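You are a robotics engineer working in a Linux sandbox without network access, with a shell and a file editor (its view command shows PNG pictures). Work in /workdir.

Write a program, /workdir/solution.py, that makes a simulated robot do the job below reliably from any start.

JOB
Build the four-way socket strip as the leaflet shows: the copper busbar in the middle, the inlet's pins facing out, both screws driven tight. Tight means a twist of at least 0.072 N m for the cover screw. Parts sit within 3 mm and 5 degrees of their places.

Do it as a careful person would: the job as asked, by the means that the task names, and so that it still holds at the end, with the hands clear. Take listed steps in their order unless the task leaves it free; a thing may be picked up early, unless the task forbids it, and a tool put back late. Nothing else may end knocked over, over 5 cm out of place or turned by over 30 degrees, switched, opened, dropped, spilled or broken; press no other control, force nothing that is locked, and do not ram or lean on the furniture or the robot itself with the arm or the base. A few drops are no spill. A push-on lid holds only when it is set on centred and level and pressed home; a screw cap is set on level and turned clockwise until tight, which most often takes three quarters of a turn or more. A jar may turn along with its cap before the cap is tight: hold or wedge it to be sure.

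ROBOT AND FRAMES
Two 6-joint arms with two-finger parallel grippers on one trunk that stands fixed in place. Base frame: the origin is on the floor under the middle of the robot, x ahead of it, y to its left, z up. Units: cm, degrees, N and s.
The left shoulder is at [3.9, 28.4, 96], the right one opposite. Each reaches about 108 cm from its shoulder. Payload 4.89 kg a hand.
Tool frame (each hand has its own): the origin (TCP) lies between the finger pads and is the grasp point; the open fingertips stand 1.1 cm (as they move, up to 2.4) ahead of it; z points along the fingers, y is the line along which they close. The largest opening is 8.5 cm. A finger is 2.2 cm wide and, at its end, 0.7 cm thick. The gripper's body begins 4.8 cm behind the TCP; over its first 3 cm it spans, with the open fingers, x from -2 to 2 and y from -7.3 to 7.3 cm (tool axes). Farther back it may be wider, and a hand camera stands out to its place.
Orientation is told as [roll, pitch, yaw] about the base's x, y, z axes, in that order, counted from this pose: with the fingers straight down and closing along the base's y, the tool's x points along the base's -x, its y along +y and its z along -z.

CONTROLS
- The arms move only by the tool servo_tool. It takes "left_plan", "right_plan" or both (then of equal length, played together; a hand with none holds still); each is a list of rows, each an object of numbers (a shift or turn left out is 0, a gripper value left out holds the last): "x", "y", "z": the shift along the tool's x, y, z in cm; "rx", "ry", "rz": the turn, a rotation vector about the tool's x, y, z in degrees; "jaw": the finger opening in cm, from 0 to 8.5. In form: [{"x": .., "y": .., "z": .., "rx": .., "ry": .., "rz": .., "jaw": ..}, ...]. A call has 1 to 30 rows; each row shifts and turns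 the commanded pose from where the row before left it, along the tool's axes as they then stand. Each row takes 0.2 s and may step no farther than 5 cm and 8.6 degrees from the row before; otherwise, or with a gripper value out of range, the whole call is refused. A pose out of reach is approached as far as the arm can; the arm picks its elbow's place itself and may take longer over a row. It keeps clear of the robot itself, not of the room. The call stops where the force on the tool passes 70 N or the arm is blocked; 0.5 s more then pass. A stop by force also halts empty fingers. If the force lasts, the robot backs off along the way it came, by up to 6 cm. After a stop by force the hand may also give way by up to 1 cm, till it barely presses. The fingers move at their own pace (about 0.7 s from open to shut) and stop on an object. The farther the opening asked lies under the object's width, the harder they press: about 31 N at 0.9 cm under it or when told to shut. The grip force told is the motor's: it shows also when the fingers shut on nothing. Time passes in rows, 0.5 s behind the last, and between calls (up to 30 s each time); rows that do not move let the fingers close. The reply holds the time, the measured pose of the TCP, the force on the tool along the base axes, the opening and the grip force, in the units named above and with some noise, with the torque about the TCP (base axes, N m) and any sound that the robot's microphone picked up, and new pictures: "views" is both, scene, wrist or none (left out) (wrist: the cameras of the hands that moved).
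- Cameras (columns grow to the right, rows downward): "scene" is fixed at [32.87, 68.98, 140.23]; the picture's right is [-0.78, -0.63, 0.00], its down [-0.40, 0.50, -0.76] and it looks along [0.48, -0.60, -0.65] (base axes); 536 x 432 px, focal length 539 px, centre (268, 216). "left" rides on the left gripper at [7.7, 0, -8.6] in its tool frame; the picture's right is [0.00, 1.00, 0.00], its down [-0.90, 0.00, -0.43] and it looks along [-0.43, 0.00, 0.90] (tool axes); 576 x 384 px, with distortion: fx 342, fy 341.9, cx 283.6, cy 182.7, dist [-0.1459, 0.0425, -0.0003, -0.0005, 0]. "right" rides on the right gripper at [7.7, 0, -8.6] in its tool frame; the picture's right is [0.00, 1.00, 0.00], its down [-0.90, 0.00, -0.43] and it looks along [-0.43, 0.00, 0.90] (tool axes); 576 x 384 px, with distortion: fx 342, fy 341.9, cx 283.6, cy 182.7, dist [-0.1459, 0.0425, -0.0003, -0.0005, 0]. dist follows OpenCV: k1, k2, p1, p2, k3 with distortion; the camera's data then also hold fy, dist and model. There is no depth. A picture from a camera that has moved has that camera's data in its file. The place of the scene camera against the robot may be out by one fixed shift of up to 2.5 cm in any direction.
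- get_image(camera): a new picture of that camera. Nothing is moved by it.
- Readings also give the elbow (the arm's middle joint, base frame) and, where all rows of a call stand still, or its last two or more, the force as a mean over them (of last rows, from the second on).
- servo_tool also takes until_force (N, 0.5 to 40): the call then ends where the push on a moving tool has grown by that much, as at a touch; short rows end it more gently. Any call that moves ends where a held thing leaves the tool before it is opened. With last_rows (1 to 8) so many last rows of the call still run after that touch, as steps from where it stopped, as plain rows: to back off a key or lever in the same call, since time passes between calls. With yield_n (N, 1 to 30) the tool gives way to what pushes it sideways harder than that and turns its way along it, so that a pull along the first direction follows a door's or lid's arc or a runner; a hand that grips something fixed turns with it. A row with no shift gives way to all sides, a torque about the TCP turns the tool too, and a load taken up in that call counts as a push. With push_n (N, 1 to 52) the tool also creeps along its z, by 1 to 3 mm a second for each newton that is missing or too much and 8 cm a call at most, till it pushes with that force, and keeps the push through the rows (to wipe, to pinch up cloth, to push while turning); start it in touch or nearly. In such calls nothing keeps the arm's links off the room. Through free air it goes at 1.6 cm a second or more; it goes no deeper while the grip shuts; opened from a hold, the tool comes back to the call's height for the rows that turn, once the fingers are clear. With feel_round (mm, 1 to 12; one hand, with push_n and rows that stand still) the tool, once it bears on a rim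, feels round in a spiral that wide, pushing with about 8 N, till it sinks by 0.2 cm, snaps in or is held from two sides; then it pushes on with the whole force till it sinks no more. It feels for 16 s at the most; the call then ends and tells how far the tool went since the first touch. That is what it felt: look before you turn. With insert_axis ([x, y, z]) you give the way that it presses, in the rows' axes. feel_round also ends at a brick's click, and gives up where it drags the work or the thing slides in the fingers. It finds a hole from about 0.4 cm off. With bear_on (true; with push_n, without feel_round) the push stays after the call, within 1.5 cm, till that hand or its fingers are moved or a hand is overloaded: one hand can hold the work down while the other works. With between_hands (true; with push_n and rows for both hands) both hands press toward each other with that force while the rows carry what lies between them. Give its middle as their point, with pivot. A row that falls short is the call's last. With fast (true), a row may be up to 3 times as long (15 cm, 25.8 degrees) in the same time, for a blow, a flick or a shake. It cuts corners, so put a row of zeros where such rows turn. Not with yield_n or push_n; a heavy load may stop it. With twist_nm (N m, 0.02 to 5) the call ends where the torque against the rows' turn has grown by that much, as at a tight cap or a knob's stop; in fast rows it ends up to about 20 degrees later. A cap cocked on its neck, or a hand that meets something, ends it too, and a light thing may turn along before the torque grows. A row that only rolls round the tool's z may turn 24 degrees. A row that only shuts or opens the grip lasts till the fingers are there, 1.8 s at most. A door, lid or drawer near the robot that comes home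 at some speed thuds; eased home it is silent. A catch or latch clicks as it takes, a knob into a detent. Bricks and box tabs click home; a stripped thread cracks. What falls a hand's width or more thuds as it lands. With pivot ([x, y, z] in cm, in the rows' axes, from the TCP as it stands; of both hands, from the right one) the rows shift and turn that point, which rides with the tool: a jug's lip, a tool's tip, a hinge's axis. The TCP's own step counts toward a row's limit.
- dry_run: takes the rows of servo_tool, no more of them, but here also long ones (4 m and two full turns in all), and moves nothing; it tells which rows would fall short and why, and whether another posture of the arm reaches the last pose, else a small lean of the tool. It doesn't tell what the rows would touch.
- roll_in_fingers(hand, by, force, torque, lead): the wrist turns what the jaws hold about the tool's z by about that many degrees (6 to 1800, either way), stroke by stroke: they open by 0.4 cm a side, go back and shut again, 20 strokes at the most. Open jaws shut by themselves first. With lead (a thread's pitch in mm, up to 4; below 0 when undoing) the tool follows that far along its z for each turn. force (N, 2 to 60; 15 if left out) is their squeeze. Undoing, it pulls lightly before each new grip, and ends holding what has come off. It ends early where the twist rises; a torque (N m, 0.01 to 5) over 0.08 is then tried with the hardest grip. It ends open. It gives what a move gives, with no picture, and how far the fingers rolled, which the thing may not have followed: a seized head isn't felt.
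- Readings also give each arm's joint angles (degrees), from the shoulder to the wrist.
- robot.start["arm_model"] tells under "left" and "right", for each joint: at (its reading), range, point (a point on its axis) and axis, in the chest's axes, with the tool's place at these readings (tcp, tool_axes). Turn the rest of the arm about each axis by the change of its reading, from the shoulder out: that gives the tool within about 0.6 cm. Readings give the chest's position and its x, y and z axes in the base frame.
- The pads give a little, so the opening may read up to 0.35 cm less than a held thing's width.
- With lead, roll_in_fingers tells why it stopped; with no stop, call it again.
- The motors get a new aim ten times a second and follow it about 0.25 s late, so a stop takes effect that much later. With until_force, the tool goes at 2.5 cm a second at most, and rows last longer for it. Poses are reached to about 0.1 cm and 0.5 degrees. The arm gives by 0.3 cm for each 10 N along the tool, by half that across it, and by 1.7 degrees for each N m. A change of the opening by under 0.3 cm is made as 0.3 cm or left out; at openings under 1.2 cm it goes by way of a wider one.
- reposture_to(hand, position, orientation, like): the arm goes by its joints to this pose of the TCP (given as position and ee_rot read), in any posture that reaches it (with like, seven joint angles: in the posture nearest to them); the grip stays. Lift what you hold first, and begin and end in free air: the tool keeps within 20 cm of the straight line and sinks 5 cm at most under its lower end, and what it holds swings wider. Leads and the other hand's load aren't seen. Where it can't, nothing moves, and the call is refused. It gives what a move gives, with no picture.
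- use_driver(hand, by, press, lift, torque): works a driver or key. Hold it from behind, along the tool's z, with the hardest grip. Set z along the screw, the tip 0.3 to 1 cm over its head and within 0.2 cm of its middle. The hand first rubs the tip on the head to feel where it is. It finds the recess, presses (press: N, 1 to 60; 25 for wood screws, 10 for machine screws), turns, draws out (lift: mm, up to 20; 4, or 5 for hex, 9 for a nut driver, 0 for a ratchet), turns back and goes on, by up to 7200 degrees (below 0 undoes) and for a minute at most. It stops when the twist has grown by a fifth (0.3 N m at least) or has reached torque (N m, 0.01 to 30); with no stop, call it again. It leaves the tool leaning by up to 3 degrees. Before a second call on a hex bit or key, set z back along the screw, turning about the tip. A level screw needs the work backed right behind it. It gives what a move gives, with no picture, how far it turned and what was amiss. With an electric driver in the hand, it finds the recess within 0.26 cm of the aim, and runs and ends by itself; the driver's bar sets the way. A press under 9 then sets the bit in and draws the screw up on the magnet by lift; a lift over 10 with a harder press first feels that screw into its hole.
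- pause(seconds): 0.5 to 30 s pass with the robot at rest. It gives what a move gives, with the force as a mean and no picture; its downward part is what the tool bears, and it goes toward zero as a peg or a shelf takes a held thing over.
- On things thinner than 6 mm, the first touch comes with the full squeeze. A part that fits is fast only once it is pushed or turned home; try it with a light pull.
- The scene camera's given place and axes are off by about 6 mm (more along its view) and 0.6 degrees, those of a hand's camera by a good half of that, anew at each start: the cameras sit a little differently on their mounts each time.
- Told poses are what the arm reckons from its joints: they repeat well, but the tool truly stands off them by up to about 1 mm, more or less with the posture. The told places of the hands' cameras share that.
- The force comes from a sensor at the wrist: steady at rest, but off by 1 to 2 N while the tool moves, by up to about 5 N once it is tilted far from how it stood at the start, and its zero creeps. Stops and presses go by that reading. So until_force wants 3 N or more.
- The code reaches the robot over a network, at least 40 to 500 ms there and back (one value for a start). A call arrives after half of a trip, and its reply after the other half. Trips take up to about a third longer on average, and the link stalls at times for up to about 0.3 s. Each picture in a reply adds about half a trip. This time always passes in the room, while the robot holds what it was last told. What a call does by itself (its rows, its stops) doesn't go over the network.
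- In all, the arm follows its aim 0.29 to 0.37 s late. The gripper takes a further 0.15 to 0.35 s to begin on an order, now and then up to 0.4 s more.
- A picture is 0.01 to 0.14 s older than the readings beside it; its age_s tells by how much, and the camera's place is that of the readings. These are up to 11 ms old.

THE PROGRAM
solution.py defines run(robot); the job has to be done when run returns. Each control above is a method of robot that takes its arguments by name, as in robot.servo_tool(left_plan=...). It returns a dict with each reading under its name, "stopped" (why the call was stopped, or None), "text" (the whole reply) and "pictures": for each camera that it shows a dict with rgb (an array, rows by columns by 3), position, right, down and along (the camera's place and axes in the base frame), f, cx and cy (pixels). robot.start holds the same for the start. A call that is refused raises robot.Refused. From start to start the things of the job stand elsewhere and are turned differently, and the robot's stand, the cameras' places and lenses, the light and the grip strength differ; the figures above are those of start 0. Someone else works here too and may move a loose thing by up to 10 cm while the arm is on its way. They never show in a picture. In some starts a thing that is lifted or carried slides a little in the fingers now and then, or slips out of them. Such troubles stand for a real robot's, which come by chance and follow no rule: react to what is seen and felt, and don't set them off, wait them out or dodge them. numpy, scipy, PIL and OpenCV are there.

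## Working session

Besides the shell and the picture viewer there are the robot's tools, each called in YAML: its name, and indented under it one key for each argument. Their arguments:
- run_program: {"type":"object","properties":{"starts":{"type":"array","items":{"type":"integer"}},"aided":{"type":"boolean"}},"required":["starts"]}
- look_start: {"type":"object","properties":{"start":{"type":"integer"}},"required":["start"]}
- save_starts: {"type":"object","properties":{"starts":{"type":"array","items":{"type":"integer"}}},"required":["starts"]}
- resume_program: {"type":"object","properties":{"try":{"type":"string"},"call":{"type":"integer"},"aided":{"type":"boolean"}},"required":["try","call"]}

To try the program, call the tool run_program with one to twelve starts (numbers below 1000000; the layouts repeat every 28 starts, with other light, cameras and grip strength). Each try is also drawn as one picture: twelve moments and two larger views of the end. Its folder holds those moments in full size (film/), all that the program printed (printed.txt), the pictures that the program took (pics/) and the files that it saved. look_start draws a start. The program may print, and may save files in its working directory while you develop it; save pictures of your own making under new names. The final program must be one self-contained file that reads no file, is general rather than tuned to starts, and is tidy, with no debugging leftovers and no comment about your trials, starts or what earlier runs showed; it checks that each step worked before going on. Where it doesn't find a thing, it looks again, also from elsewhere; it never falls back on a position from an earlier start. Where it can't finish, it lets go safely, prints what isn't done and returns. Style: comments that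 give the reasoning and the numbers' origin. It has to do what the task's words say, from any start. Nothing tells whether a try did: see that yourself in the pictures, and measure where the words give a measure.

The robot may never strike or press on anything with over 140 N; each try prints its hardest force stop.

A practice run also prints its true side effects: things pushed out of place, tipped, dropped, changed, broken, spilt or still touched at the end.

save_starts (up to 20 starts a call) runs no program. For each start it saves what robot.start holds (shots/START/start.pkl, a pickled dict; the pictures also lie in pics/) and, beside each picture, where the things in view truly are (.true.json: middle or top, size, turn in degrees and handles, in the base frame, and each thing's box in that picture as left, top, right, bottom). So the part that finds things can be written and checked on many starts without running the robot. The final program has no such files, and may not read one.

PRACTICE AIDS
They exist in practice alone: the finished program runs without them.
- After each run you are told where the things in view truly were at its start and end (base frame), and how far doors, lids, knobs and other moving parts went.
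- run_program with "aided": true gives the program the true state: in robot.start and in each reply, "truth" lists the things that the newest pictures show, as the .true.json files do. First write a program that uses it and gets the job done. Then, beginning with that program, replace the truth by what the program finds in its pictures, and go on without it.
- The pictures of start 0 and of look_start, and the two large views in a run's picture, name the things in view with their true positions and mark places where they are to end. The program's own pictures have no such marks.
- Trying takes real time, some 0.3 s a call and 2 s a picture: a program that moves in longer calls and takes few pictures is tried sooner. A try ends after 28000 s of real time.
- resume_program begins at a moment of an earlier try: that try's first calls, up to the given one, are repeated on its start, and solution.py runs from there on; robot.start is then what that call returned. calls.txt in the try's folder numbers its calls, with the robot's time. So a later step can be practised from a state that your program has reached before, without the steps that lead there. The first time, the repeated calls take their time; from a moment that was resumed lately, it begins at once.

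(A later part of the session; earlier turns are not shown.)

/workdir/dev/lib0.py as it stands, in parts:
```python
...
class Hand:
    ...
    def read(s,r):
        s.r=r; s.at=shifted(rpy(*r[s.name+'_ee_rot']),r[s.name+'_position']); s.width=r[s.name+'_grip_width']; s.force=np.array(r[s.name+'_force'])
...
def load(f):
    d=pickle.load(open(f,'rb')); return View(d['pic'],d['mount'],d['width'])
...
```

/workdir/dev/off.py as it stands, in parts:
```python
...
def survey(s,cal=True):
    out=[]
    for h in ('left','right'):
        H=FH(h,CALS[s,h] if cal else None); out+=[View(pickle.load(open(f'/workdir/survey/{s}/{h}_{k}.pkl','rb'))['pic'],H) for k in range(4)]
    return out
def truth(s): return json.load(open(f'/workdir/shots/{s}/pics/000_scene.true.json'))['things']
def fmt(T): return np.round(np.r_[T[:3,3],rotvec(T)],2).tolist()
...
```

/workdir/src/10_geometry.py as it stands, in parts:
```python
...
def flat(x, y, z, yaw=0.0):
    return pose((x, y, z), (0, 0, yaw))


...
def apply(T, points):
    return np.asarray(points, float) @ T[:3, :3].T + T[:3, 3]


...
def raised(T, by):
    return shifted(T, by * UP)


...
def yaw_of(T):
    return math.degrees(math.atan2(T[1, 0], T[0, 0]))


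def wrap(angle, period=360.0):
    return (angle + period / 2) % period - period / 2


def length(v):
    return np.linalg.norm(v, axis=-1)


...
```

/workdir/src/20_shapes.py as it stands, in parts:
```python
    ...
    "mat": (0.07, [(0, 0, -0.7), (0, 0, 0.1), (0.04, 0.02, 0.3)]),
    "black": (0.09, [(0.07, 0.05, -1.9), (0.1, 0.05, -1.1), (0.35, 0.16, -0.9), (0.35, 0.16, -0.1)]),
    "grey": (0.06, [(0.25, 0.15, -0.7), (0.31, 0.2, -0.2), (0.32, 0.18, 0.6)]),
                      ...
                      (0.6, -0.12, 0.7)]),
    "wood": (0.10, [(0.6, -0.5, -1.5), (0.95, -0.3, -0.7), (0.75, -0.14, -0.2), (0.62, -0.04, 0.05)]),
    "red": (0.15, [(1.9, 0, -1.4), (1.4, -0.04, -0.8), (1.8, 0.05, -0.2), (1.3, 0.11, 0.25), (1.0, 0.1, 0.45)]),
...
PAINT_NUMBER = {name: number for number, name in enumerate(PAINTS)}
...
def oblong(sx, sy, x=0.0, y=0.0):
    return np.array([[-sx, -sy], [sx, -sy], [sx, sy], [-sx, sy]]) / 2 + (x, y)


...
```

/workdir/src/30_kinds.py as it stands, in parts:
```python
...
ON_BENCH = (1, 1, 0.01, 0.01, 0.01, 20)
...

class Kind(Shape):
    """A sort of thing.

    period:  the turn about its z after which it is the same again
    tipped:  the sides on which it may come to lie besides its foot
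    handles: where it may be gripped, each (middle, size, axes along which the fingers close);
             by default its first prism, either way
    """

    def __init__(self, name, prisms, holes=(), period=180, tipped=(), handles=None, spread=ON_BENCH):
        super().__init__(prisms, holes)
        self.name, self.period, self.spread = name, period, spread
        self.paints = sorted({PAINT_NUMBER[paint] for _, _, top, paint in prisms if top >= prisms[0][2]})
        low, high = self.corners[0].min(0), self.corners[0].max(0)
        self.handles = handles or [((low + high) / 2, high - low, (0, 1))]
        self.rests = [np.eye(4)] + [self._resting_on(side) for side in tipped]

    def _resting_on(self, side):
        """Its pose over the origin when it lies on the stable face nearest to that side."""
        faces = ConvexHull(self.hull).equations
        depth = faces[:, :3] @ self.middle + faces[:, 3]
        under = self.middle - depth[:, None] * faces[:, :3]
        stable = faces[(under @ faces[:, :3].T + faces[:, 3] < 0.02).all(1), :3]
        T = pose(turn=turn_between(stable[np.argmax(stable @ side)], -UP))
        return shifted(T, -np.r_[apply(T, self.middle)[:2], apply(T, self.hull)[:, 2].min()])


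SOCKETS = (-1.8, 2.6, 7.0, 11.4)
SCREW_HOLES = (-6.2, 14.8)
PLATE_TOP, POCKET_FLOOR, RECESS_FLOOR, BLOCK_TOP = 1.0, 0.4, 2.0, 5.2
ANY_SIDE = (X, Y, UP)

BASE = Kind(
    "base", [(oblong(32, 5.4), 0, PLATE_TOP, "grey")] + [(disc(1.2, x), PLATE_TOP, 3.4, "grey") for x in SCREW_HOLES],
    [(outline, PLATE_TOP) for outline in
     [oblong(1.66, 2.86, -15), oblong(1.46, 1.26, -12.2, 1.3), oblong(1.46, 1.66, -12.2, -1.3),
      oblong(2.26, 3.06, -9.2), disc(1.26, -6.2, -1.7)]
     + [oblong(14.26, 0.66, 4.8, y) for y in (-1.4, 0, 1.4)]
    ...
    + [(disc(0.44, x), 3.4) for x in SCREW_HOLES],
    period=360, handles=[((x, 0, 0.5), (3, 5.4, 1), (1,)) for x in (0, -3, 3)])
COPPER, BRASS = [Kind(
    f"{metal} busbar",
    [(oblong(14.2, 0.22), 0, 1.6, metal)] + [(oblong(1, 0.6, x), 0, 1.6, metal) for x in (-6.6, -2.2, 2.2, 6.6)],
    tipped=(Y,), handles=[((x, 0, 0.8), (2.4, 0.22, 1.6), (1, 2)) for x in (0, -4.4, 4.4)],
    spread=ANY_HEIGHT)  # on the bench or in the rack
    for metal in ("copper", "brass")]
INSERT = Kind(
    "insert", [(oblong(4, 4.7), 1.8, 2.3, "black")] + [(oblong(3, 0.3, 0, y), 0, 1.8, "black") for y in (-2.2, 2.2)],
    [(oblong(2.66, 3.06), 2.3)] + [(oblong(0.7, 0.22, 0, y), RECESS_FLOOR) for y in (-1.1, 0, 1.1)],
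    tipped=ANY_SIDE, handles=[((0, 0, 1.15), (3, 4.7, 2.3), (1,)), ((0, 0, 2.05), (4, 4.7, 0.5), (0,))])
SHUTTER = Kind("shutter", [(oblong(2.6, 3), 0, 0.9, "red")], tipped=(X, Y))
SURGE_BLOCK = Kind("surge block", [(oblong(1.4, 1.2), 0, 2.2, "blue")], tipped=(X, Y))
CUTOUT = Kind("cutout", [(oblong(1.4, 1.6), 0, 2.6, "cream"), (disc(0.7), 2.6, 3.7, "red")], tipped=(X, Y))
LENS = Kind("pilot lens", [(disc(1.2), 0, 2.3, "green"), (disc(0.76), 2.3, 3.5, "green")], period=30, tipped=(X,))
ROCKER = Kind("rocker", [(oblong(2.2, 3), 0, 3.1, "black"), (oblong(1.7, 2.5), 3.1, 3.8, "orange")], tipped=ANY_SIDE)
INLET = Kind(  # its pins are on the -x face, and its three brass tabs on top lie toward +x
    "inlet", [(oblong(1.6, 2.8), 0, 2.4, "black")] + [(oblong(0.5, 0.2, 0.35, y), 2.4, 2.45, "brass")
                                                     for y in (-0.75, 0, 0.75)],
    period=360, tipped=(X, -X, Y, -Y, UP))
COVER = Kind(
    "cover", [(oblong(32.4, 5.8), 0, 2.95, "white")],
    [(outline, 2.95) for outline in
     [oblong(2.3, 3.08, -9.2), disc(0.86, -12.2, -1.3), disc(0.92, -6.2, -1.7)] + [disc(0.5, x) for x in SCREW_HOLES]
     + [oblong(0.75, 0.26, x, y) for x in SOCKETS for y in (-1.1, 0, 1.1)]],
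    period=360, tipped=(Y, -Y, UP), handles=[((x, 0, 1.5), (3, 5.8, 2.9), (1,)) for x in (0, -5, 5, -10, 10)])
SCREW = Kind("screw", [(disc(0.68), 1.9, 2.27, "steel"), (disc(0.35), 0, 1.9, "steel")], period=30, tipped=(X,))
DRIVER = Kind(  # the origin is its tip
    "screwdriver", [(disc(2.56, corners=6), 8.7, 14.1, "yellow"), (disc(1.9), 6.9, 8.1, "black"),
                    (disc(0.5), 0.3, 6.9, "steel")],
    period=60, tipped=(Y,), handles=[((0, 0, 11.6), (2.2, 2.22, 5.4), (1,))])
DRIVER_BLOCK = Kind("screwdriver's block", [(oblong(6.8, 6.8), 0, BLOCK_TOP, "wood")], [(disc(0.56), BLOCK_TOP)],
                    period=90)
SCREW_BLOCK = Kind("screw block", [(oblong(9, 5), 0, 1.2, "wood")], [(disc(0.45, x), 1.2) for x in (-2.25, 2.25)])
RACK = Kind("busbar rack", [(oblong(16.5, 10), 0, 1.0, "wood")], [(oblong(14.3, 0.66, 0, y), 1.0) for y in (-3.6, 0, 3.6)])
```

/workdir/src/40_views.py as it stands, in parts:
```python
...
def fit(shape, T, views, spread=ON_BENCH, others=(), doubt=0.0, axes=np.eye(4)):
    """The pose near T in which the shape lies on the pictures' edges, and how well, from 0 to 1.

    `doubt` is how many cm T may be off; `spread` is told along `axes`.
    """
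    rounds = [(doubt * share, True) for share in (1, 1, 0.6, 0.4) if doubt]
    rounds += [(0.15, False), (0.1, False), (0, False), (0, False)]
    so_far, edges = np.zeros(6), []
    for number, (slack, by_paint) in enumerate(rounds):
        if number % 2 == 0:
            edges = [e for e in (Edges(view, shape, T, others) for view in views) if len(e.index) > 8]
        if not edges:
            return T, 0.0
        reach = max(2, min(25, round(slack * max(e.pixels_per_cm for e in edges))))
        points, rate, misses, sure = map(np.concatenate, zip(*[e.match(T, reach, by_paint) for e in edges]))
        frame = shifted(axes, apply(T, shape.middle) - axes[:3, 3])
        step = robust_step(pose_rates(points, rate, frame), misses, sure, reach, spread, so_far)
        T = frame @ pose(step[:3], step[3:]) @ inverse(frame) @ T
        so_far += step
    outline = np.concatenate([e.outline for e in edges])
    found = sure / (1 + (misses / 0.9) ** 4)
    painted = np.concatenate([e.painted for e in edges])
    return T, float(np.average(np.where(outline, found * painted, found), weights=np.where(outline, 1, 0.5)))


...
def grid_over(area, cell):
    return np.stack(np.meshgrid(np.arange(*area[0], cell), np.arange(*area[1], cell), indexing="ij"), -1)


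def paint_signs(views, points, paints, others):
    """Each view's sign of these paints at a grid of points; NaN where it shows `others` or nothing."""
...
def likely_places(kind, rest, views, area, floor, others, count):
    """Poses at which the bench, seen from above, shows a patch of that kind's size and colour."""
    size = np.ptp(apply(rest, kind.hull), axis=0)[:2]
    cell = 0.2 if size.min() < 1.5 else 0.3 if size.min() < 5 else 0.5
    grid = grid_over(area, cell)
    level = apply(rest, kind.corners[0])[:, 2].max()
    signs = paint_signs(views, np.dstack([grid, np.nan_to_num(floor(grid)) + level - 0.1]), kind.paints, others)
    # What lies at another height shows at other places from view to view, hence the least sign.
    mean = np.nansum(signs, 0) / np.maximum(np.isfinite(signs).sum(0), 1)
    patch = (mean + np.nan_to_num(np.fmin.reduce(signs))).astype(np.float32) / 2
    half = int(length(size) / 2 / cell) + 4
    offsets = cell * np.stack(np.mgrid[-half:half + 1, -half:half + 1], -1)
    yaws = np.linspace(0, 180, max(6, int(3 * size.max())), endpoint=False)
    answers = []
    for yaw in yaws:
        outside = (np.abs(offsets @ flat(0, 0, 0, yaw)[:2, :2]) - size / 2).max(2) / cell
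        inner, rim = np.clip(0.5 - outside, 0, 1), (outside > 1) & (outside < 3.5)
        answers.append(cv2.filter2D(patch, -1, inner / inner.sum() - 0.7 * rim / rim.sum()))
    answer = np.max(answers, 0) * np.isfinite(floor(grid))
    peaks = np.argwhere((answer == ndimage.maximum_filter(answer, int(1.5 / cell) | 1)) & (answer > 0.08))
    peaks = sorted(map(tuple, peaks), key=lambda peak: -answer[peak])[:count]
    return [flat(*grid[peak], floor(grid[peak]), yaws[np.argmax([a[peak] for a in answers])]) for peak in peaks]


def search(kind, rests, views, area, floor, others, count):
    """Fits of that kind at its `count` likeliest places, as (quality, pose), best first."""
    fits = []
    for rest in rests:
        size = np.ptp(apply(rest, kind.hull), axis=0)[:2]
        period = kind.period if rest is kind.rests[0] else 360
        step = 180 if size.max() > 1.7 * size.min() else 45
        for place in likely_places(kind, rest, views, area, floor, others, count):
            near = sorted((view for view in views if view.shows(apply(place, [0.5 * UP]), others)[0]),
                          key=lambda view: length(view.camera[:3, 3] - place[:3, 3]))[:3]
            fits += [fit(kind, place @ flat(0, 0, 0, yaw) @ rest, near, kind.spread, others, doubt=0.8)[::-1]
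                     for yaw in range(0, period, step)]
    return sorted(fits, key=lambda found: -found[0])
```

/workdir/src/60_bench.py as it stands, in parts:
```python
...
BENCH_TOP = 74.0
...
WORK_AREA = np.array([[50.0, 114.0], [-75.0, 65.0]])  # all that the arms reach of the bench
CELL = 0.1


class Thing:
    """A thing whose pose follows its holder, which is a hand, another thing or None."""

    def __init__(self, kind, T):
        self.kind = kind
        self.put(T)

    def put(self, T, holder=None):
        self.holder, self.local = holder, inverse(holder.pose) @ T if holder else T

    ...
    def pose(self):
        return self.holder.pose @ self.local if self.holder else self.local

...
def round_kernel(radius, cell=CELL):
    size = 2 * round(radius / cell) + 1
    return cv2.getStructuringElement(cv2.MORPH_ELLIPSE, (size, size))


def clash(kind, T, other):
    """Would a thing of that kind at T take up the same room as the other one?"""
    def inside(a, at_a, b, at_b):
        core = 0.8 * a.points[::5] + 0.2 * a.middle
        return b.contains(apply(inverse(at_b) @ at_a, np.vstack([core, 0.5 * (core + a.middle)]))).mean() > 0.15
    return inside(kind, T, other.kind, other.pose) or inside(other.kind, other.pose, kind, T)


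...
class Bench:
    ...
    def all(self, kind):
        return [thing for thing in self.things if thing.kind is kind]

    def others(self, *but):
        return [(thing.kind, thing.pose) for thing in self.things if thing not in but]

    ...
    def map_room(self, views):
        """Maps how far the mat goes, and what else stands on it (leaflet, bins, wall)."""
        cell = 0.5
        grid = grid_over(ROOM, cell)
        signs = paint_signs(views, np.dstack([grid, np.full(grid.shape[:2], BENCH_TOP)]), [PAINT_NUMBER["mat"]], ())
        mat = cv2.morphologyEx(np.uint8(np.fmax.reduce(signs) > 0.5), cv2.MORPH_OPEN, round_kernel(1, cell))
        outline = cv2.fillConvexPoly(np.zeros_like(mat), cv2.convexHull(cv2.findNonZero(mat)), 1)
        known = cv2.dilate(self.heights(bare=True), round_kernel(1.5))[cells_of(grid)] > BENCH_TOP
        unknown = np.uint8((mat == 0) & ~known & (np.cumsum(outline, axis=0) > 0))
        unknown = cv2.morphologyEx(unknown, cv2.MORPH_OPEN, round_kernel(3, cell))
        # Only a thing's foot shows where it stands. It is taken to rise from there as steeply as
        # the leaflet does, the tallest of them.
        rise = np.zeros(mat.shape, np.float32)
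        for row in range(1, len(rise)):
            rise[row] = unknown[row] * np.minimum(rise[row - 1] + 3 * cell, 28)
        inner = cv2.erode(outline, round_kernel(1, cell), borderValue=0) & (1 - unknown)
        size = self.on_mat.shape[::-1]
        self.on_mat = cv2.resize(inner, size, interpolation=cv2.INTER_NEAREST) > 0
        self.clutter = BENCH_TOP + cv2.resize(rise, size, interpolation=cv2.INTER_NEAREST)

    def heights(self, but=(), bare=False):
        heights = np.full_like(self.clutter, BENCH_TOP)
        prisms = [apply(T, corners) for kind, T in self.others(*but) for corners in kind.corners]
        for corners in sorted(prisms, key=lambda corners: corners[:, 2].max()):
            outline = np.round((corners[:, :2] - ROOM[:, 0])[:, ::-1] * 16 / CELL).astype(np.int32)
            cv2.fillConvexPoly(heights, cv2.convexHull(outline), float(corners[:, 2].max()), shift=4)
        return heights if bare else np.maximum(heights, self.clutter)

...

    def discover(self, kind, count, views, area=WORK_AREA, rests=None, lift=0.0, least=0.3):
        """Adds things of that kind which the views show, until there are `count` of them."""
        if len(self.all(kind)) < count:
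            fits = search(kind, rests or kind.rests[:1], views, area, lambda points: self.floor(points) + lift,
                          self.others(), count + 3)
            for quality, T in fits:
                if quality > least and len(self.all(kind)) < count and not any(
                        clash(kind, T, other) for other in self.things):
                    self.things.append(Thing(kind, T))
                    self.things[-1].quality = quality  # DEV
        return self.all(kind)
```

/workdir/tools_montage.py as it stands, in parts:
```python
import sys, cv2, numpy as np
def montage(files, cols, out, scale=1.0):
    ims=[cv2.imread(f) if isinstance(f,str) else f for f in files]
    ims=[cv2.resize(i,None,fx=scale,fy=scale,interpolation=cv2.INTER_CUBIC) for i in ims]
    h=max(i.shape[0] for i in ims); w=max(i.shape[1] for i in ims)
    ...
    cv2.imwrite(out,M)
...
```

```bash
cd /workdir && python3 - <<'EOF'
p='src/20_shapes.py'; s=open(p).read()
s=s.replace('''    "black": (0.09, [(0.07, 0.05, -1.9), (0.1, 0.05, -1.1), (0.35, 0.16, -0.9), (0.35, 0.16, -0.1)]),''',
'''    "black": (0.09, [(0, 0, -1.0), (-0.05, -0.02, -1.5), (0.07, 0.05, -1.9), (0.1, 0.05, -1.1), (0.35, 0.16, -0.9),
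                     (0.35, 0.16, -0.1)]),''')
s=s.replace('''(0.75, -0.14, -0.2), (0.62, -0.04, 0.05)]),''','''(0.75, -0.14, -0.2), (0.62, -0.04, 0.05),
                    (0.6, -0.12, -0.5), (0.65, -0.2, -1.0)]),''')
open(p,'w').write(s)

p='src/30_kinds.py'; s=open(p).read()
i=s.index('class Kind(Shape)'); j=s.index('    def _resting_on')
s=s[:i]+'''def handle(size, x, z, yaw=0):
    """A box by which a thing may be gripped: its pose, in which y is the closing line, and size."""
    return flat(x, 0, z, yaw), np.array(size, float)


class Kind(Shape):
    """A sort of thing.

    period:  the turn about its z after which it is the same again
    tipped:  the sides on which it may come to lie besides its foot
    handles: where it may be gripped, best first; by default its first prism, either way
    """

    def __init__(self, name, prisms, holes=(), period=180, tipped=(), handles=None, spread=ON_BENCH):
        super().__init__(prisms, holes)
        self.name, self.period, self.spread = name, period, spread
        self.paints = sorted({PAINT_NUMBER[paint] for _, _, top, paint in prisms if top >= prisms[0][2]})
        sx, sy, sz = np.ptp(self.corners[0], axis=0)
        self.handles = handles or [handle((sx, sy, sz), 0, sz / 2), handle((sy, sx, sz), 0, sz / 2, 90)]
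        self.rests = [np.eye(4)] + [self._resting_on(side) for side in tipped]

    def alike(self, T):
        """All poses in which it looks as it does at T."""
        return [T @ flat(0, 0, 0, yaw) for yaw in range(0, 360, self.period)]

'''+s[j:]
s=s.replace('handles=[((x, 0, 0.5), (3, 5.4, 1), (1,)) for x in (0, -3, 3)])','handles=[handle((3, 5.4, 1), x, 0.5) for x in (0, -3, 3)])')
s=s.replace('handles=[((x, 0, 0.8), (2.4, 0.22, 1.6), (1, 2)) for x in (0, -4.4, 4.4)],','handles=[handle((2.4, 0.22, 1.6), x, 0.8) for x in (0, -4.4, 4.4)],')
s=s.replace('handles=[((0, 0, 1.15), (3, 4.7, 2.3), (1,)), ((0, 0, 2.05), (4, 4.7, 0.5), (0,))])','handles=[handle((3, 4.7, 2.3), 0, 1.15), handle((4.7, 4, 0.5), 0, 2.05, 90)])')
s=s.replace('''2.3, 3.5, "green")], period=30, tipped=(X,))''','''2.3, 3.5, "green")], period=30, tipped=(X,),
            handles=[handle((1.2, 1.2, 2.3), 0, 1.15, yaw) for yaw in range(0, 180, 30)])''')
s=s.replace('handles=[((x, 0, 1.5), (3, 5.8, 2.9), (1,)) for x in (0, -5, 5, -10, 10)])','handles=[handle((3, 5.8, 2.9), x, 1.5) for x in (0, -4, 4, -8, 8)])')
s=s.replace('handles=[((0, 0, 11.6), (2.2, 2.22, 5.4), (1,))])','handles=[handle((1.3, 2.22, 5.4), 0, 11.4, yaw) for yaw in (0, 60, 120)])')
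s=s.replace('''RACK = Kind("busbar rack", [(oblong(16.5, 10), 0, 1.0, "wood")], [(oblong(14.3, 0.66, 0, y), 1.0) for y in (-3.6, 0, 3.6)])''',
'''RACK = Kind("busbar rack", [(oblong(16.5, 10), 0, 1.0, "wood")], [(oblong(14.3, 0.66, 0, y), 1.0) for y in RACK_GROOVES])''')
s=s.replace("SCREW_HOLES = (-6.2, 14.8)\n","SCREW_HOLES = (-6.2, 14.8)\nRACK_GROOVES = (-3.6, 0, 3.6)\n")
s=s.replace("PLATE_TOP, POCKET_FLOOR, RECESS_FLOOR, BLOCK_TOP = 1.0, 0.4, 2.0, 5.2","PLATE_TOP, POCKET_FLOOR, RECESS_FLOOR, BLOCK_TOP, BLOCK_FLOOR = 1.0, 0.4, 2.0, 5.2, 0.8")
s=s.replace('''    "screwdriver", [''','''    "screwdriver", [''')
open(p,'w').write(s)

p='src/60_bench.py'; s=open(p).read()
i=s.index('    def discover')
s=s[:i]+'''    def add_best(self, fits, count, least=0.3):
        """Adds the best of these (quality, kind, pose) for which there is room, `count` at most."""
        added = []
        for quality, kind, T in sorted(fits, key=lambda found: -found[0]):
            if quality > least and len(added) < count and not any(clash(kind, T, other) for other in self.things):
                added.append(Thing(kind, T))
                added[-1].quality = quality  # DEV
                self.things += added[-1:]
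        return added

    def take_stock(self, views):
        """Adds whatever the views show of the things still missing, and lists what is missing yet.

        Large things come first, so that they are no longer mistaken for small ones.
        """
        for kind, count in STOCK:
            missing = count - len(self.all(kind))
            rests = kind.rests[1:] if kind is SCREW else [raised(np.eye(4), BLOCK_FLOOR)] if kind is DRIVER else None
            if missing > 0:
                fits = search(kind, rests or kind.rests[:1], views, WORK_AREA, self.floor, self.others(), count + 3)
                for thing in self.add_best(fits, missing, 0.2 if kind in (ROCKER, DRIVER) else 0.3):
                    self._look_into(thing, views)
        return [kind.name for kind, count in STOCK if len(self.all(kind)) < count]

    def _look_into(self, thing, views):
        """The rack may hold busbars, and the screwdriver stands in its block."""
        def tried(kind, T):
            T, quality = fit(kind, T, views, kind.spread, self.others(), doubt=0.6)
            return quality, kind, T

        if thing.kind is RACK:
            for y in RACK_GROOVES:
                groove = thing.pose @ pose((0, y, POCKET_FLOOR))
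                quality, kind, T = max((tried(metal, groove) for metal in (COPPER, BRASS)), key=lambda found: found[0])
                if quality > 0.45 and T[2, 3] > BENCH_TOP + 0.2:
                    self.things.append(Thing(kind, T))
                    self.things[-1].quality = quality  # DEV
        if thing.kind is DRIVER:
            fits = [tried(DRIVER_BLOCK, flat(*thing.pose[:2, 3], BENCH_TOP, yaw)) for yaw in (0, 30, 60)]
            self.things.append(Thing(*max(fits, key=lambda found: found[0])[1:]))
            thing.put(thing.pose, self.things[-1])
            self.things[-1].quality = max(f[0] for f in fits)  # DEV
'''
s=s.replace('''CELL = 0.1
''','''CELL = 0.1
STOCK = [(BASE, 1), (COVER, 1), (DRIVER, 1), (RACK, 1), (SCREW_BLOCK, 1), (COPPER, 1), (BRASS, 2), (INSERT, 4),
         (SHUTTER, 4), (ROCKER, 1), (INLET, 1), (CUTOUT, 1), (SURGE_BLOCK, 1), (LENS, 1), (SCREW, 2)]
''')
s=s.replace('''        """Maps how far the mat goes, and what else stands on it (leaflet, bins, wall)."""
        cell = 0.5
''','''        """Maps how far the mat goes, and what stands on it besides the known things (leaflet, bins)."""
        cell = 0.5
''')
s=s.replace('''        inner = cv2.erode(outline, round_kernel(1, cell), borderValue=0) & (1 - unknown)
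''','''        inner = cv2.erode(outline, round_kernel(1, cell), borderValue=0)
''')
open(p,'w').write(s)
p='src/40_views.py'; s=open(p).read()
s=s.replace('''as (quality, pose), best first."""''','''as (quality, kind, pose)."""''')
s=s.replace('''        period = kind.period if rest is kind.rests[0] else 360
''','''        period = kind.period if rest[2, 2] > 0.9 else 360
''')
s=s.replace('''            fits += [fit(kind, place @ flat(0, 0, 0, yaw) @ rest, near, kind.spread, others, doubt=0.8)[::-1]
                     for yaw in range(0, period, step)]
    return sorted(fits, key=lambda found: -found[0])
''','''            for yaw in range(0, period, step):
                T, quality = fit(kind, place @ flat(0, 0, 0, yaw) @ rest, near, kind.spread, others, doubt=0.8)
                fits.append((quality, kind, T))
    return fits
''')
s=s.replace('''    level = apply(rest, kind.corners[0])[:, 2].max()
''','''    level = apply(rest, kind.corners[0])[:, 2].max()
''')
s=s.replace('''        for share in (1, 1, 0.6''','''        for share in (1, 1, 0.6''')
open(p,'w').write(s)
EOF
cat > dev/t1.py <<'EOF'
exec(open('/workdir/dev/off.py').read())
NAME={'strip base':BASE,'brass busbar':BRASS,'copper busbar':COPPER,'socket insert':INSERT,'safety shutter':SHUTTER,'power inlet':INLET,'overload cutout':CUTOUT,'surge block':SURGE_BLOCK,'rocker unit':ROCKER}
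for s in map(int,sys.argv[1:]):
    vs=survey(s); B=Bench(); t=time.time(); B.map_room(vs); miss=B.take_stock(vs); B.map_room(vs)
    print(s,f'{time.time()-t:.0f}s',miss,' '.join(f'{t.kind.name[:5]} {t.quality*100:.0f}' for t in B.things if t.quality<.45))
    for th in truth(s):
        k=NAME.get(th['name'])
        if not k: continue
        d=[(length(t.pose[:2,3]-th['centre'][:2]),wrap(yaw_of(t.pose)-th['yaw'],k.period)) for t in B.all(k)]
        d=min(d) if d else (99,0)
        if d[0]>.4 or abs(d[1])>12: print('     MISS',th['name'],th['centre'],np.round(d,1))
    pickle.dump([(t.kind.name,t.pose) for t in B.things],open(f'/workdir/tmp/found{s}.pkl','wb'))
    np.savez_compressed(f'/workdir/tmp/room{s}.npz',on_mat=B.on_mat,clutter=B.clutter)
    h=B.heights()-74; im=np.dstack([np.clip(h*9,0,255),B.on_mat*70,np.clip(h*60,0,255)]).astype(np.uint8); cv2.imwrite(f'/workdir/tmp/room{s}.png',cv2.resize(im[::-1,::-1],None,fx=.25,fy=.25,interpolation=cv2.INTER_AREA))
EOF
export OMP_NUM_THREADS=1 OPENBLAS_NUM_THREADS=1; (python3 dev/t1.py $(seq 0 13) > tmp/a.txt 2>&1 &  python3 dev/t1.py $(seq 14 27) > tmp/b.txt 2>&1; wait); cat tmp/a.txt tmp/b.txt;  python3 tools_montage.py tmp/m.png 4 0.9 $(for i in 0 3 4 6 10 11 16 17 19 22 23 27; do echo tmp/room$i.png; done)
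```

```text
0 22s [] screw 32
1 24s [] screw 34
2 25s [] screw 37
3 21s ['screwdriver'] 
4 24s ['screwdriver'] rocke 38 pilot 38
5 23s [] screw 32
6 22s [] screw 40
7 25s [] screw 40
8 24s [] screw 34
9 22s [] screw 40 rocke 44
10 22s [] screw 40
11 24s ['copper busbar'] screw 35 rocke 34
     MISS copper busbar [75.5, 31.5, 74.8] [99  0]
12 23s [] screw 35
13 21s [] screw 30
14 22s [] screw 42
15 23s [] screw 27 rocke 32
16 26s [] screw 41
17 23s [] screw 43 coppe 35
18 23s [] screw 41 rocke 43
19 25s [] screw 42
20 19s [] screw 41
21 22s [] screw 34
22 24s ['copper busbar'] screw 37 inlet 33
     MISS copper busbar [103.3, 20.5, 74.8] [99  0]
     MISS power inlet [73.7, -44.0, 75.2] [ 0.4 19.3]
23 21s [] screw 39
24 24s ['screwdriver'] 
25 25s [] rocke 43
26 23s [] screw 27
27 24s [] screw 36
```

View /workdir/tmp/m.png

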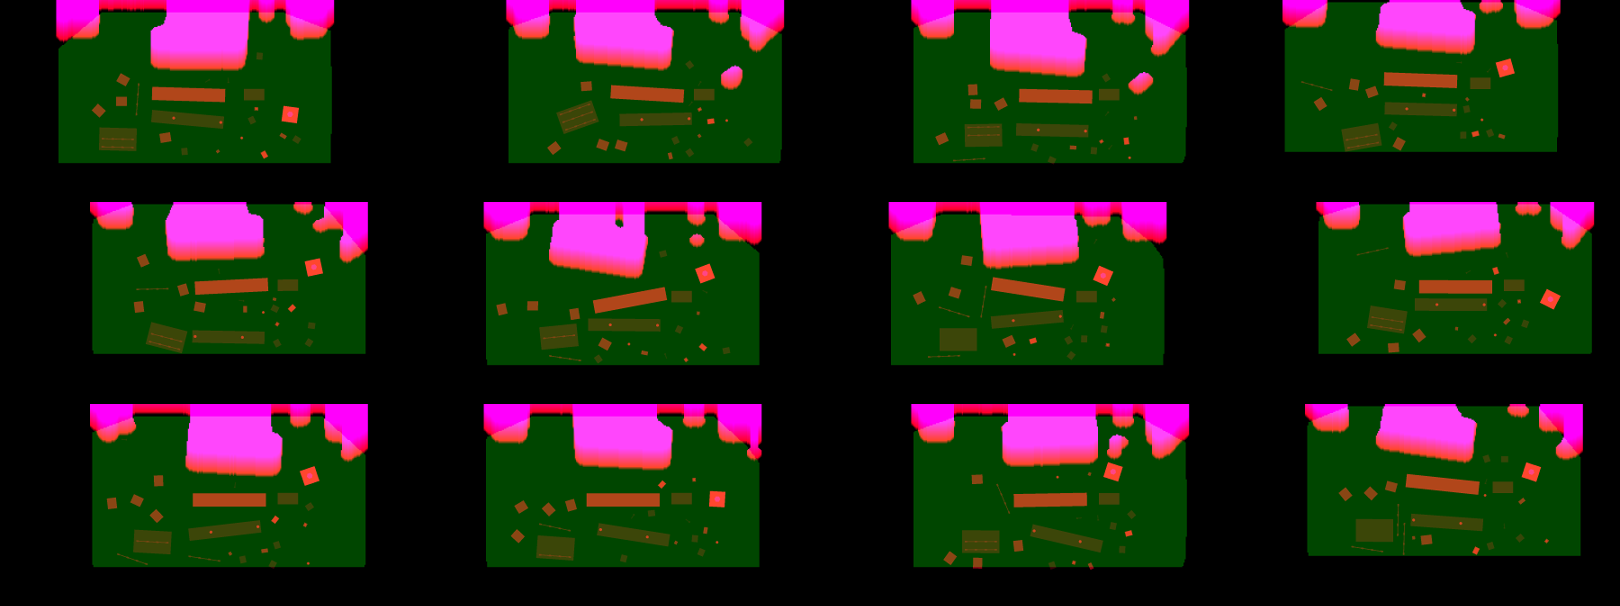

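```bash
cd /workdir && python3 - <<'EOF'
p='src/60_bench.py'; s=open(p).read()
s=s.replace("(COVER, 1), (DRIVER, 1), (RACK, 1)","(COVER, 1), (RACK, 1), (DRIVER_BLOCK, 1)")
s=s.replace('''            rests = kind.rests[1:] if kind is SCREW else [raised(np.eye(4), BLOCK_FLOOR)] if kind is DRIVER else None
            if missing > 0:
                fits = search(kind, rests or kind.rests[:1], views, WORK_AREA, self.floor, self.others(), count + 3)
                for thing in self.add_best(fits, missing, 0.2 if kind in (ROCKER, DRIVER) else 0.3):
''','''            if missing > 0:
                rests = kind.rests[1:] if kind is SCREW else kind.rests[:1]
                fits = search(kind, rests, views, WORK_AREA, self.floor, self.others(), count + 3)
                for thing in self.add_best(fits, missing):
''')
i=s.index("        if thing.kind is DRIVER:")
s=s[:i]+'''        if thing.kind is DRIVER_BLOCK:
            fits = [tried(DRIVER, thing.pose @ flat(0, 0, BLOCK_FLOOR, yaw)) for yaw in (0, 30)]
            self.things.append(Thing(DRIVER, max(fits, key=lambda found: found[0])[2], thing))
            self.things[-1].quality = max(f[0] for f in fits)  # DEV
'''
s=s.replace('''    def __init__(self, kind, T):
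        self.kind = kind
        self.put(T)
''','''    def __init__(self, kind, T, holder=None):
        self.kind = kind
        self.put(T, holder)
''')
s=s.replace("count, least=0.3):","count, least=0.27):")
open(p,'w').write(s)
EOF
cat > dev/t3.py <<'EOF'
exec(open('/workdir/dev/off.py').read())
KN={k.name:k for k in list(globals().values()) if isinstance(k,Kind)}
ims=[]
for s,kind in ((11,COPPER),(22,COPPER)):
    vs=survey(s); others=[(KN[n],T) for n,T in pickle.load(open(f'/workdir/tmp/found{s}.pkl','rb'))]
    others=[o for o in others if o[0] in (BASE,COVER,RACK,DRIVER_BLOCK,SCREW_BLOCK,DRIVER)]
    B=Bench(); B.map_room(vs)
    area=WORK_AREA; g=grid_over(area,.2); lv=kind.corners[0][:,2].max()
    signs=paint_signs(vs,np.dstack([g,np.full(g.shape[:2],74+lv-.1)]),kind.paints,others)
    mean = np.nansum(signs, 0) / np.maximum(np.isfinite(signs).sum(0), 1)
    patch = (mean + np.nan_to_num(np.fmin.reduce(signs))).astype(np.float32) / 2
    im=cv2.cvtColor((patch*255).astype(np.uint8),cv2.COLOR_GRAY2BGR)
    for P in likely_places(kind,kind.rests[0],vs,area,B.floor,others,5): cv2.circle(im,(int((P[1,3]-area[1,0])/.2),int((P[0,3]-area[0,0])/.2)),12,(0,0,255),1)
    ims.append(im[::-1,::-1].copy())
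    for q,k,T in search(kind,kind.rests[:1],vs,area,B.floor,others,4): print(s,round(q,2),fmt(T))
    th=[t for t in truth(s) if t['name']=='copper busbar'][0]; T=flat(*th['centre'][:2],74,th['yaw'])
    print([round(fit(kind,T,[v],ON_BENCH,others)[1],2) for v in vs])
montage(ims,2,'/workdir/tmp/m.png')
EOF
python3 dev/t3.py
```

```text
11 0.26 [109.14, 53.54, 73.98, -0.0, -0.0, 0.05]
11 0.23 [113.74, 53.48, 74.03, -0.0, -0.0, 1.72]
11 0.23 [112.19, 53.65, 73.96, -0.0, -0.0, 2.48]
11 0.24 [111.48, 53.59, 73.97, 0.0, 0.0, 2.47]
[0.57, 0.4, 0.76, 0.65, 0.0, 0.0, 0.0, 0.0]
22 0.27 [109.32, 53.6, 73.92, -0.0, -0.0, 0.42]
22 0.27 [110.97, 53.67, 73.86, -0.0, 0.0, 2.17]
22 0.27 [112.03, 53.6, 73.96, 0.0, -0.0, 2.34]
22 0.23 [113.06, 53.69, 73.91, 0.0, -0.0, 3.16]
[0.41, 0.47, 0.65, 0.63, 0.0, 0.0, 0.36, 0.0]
```

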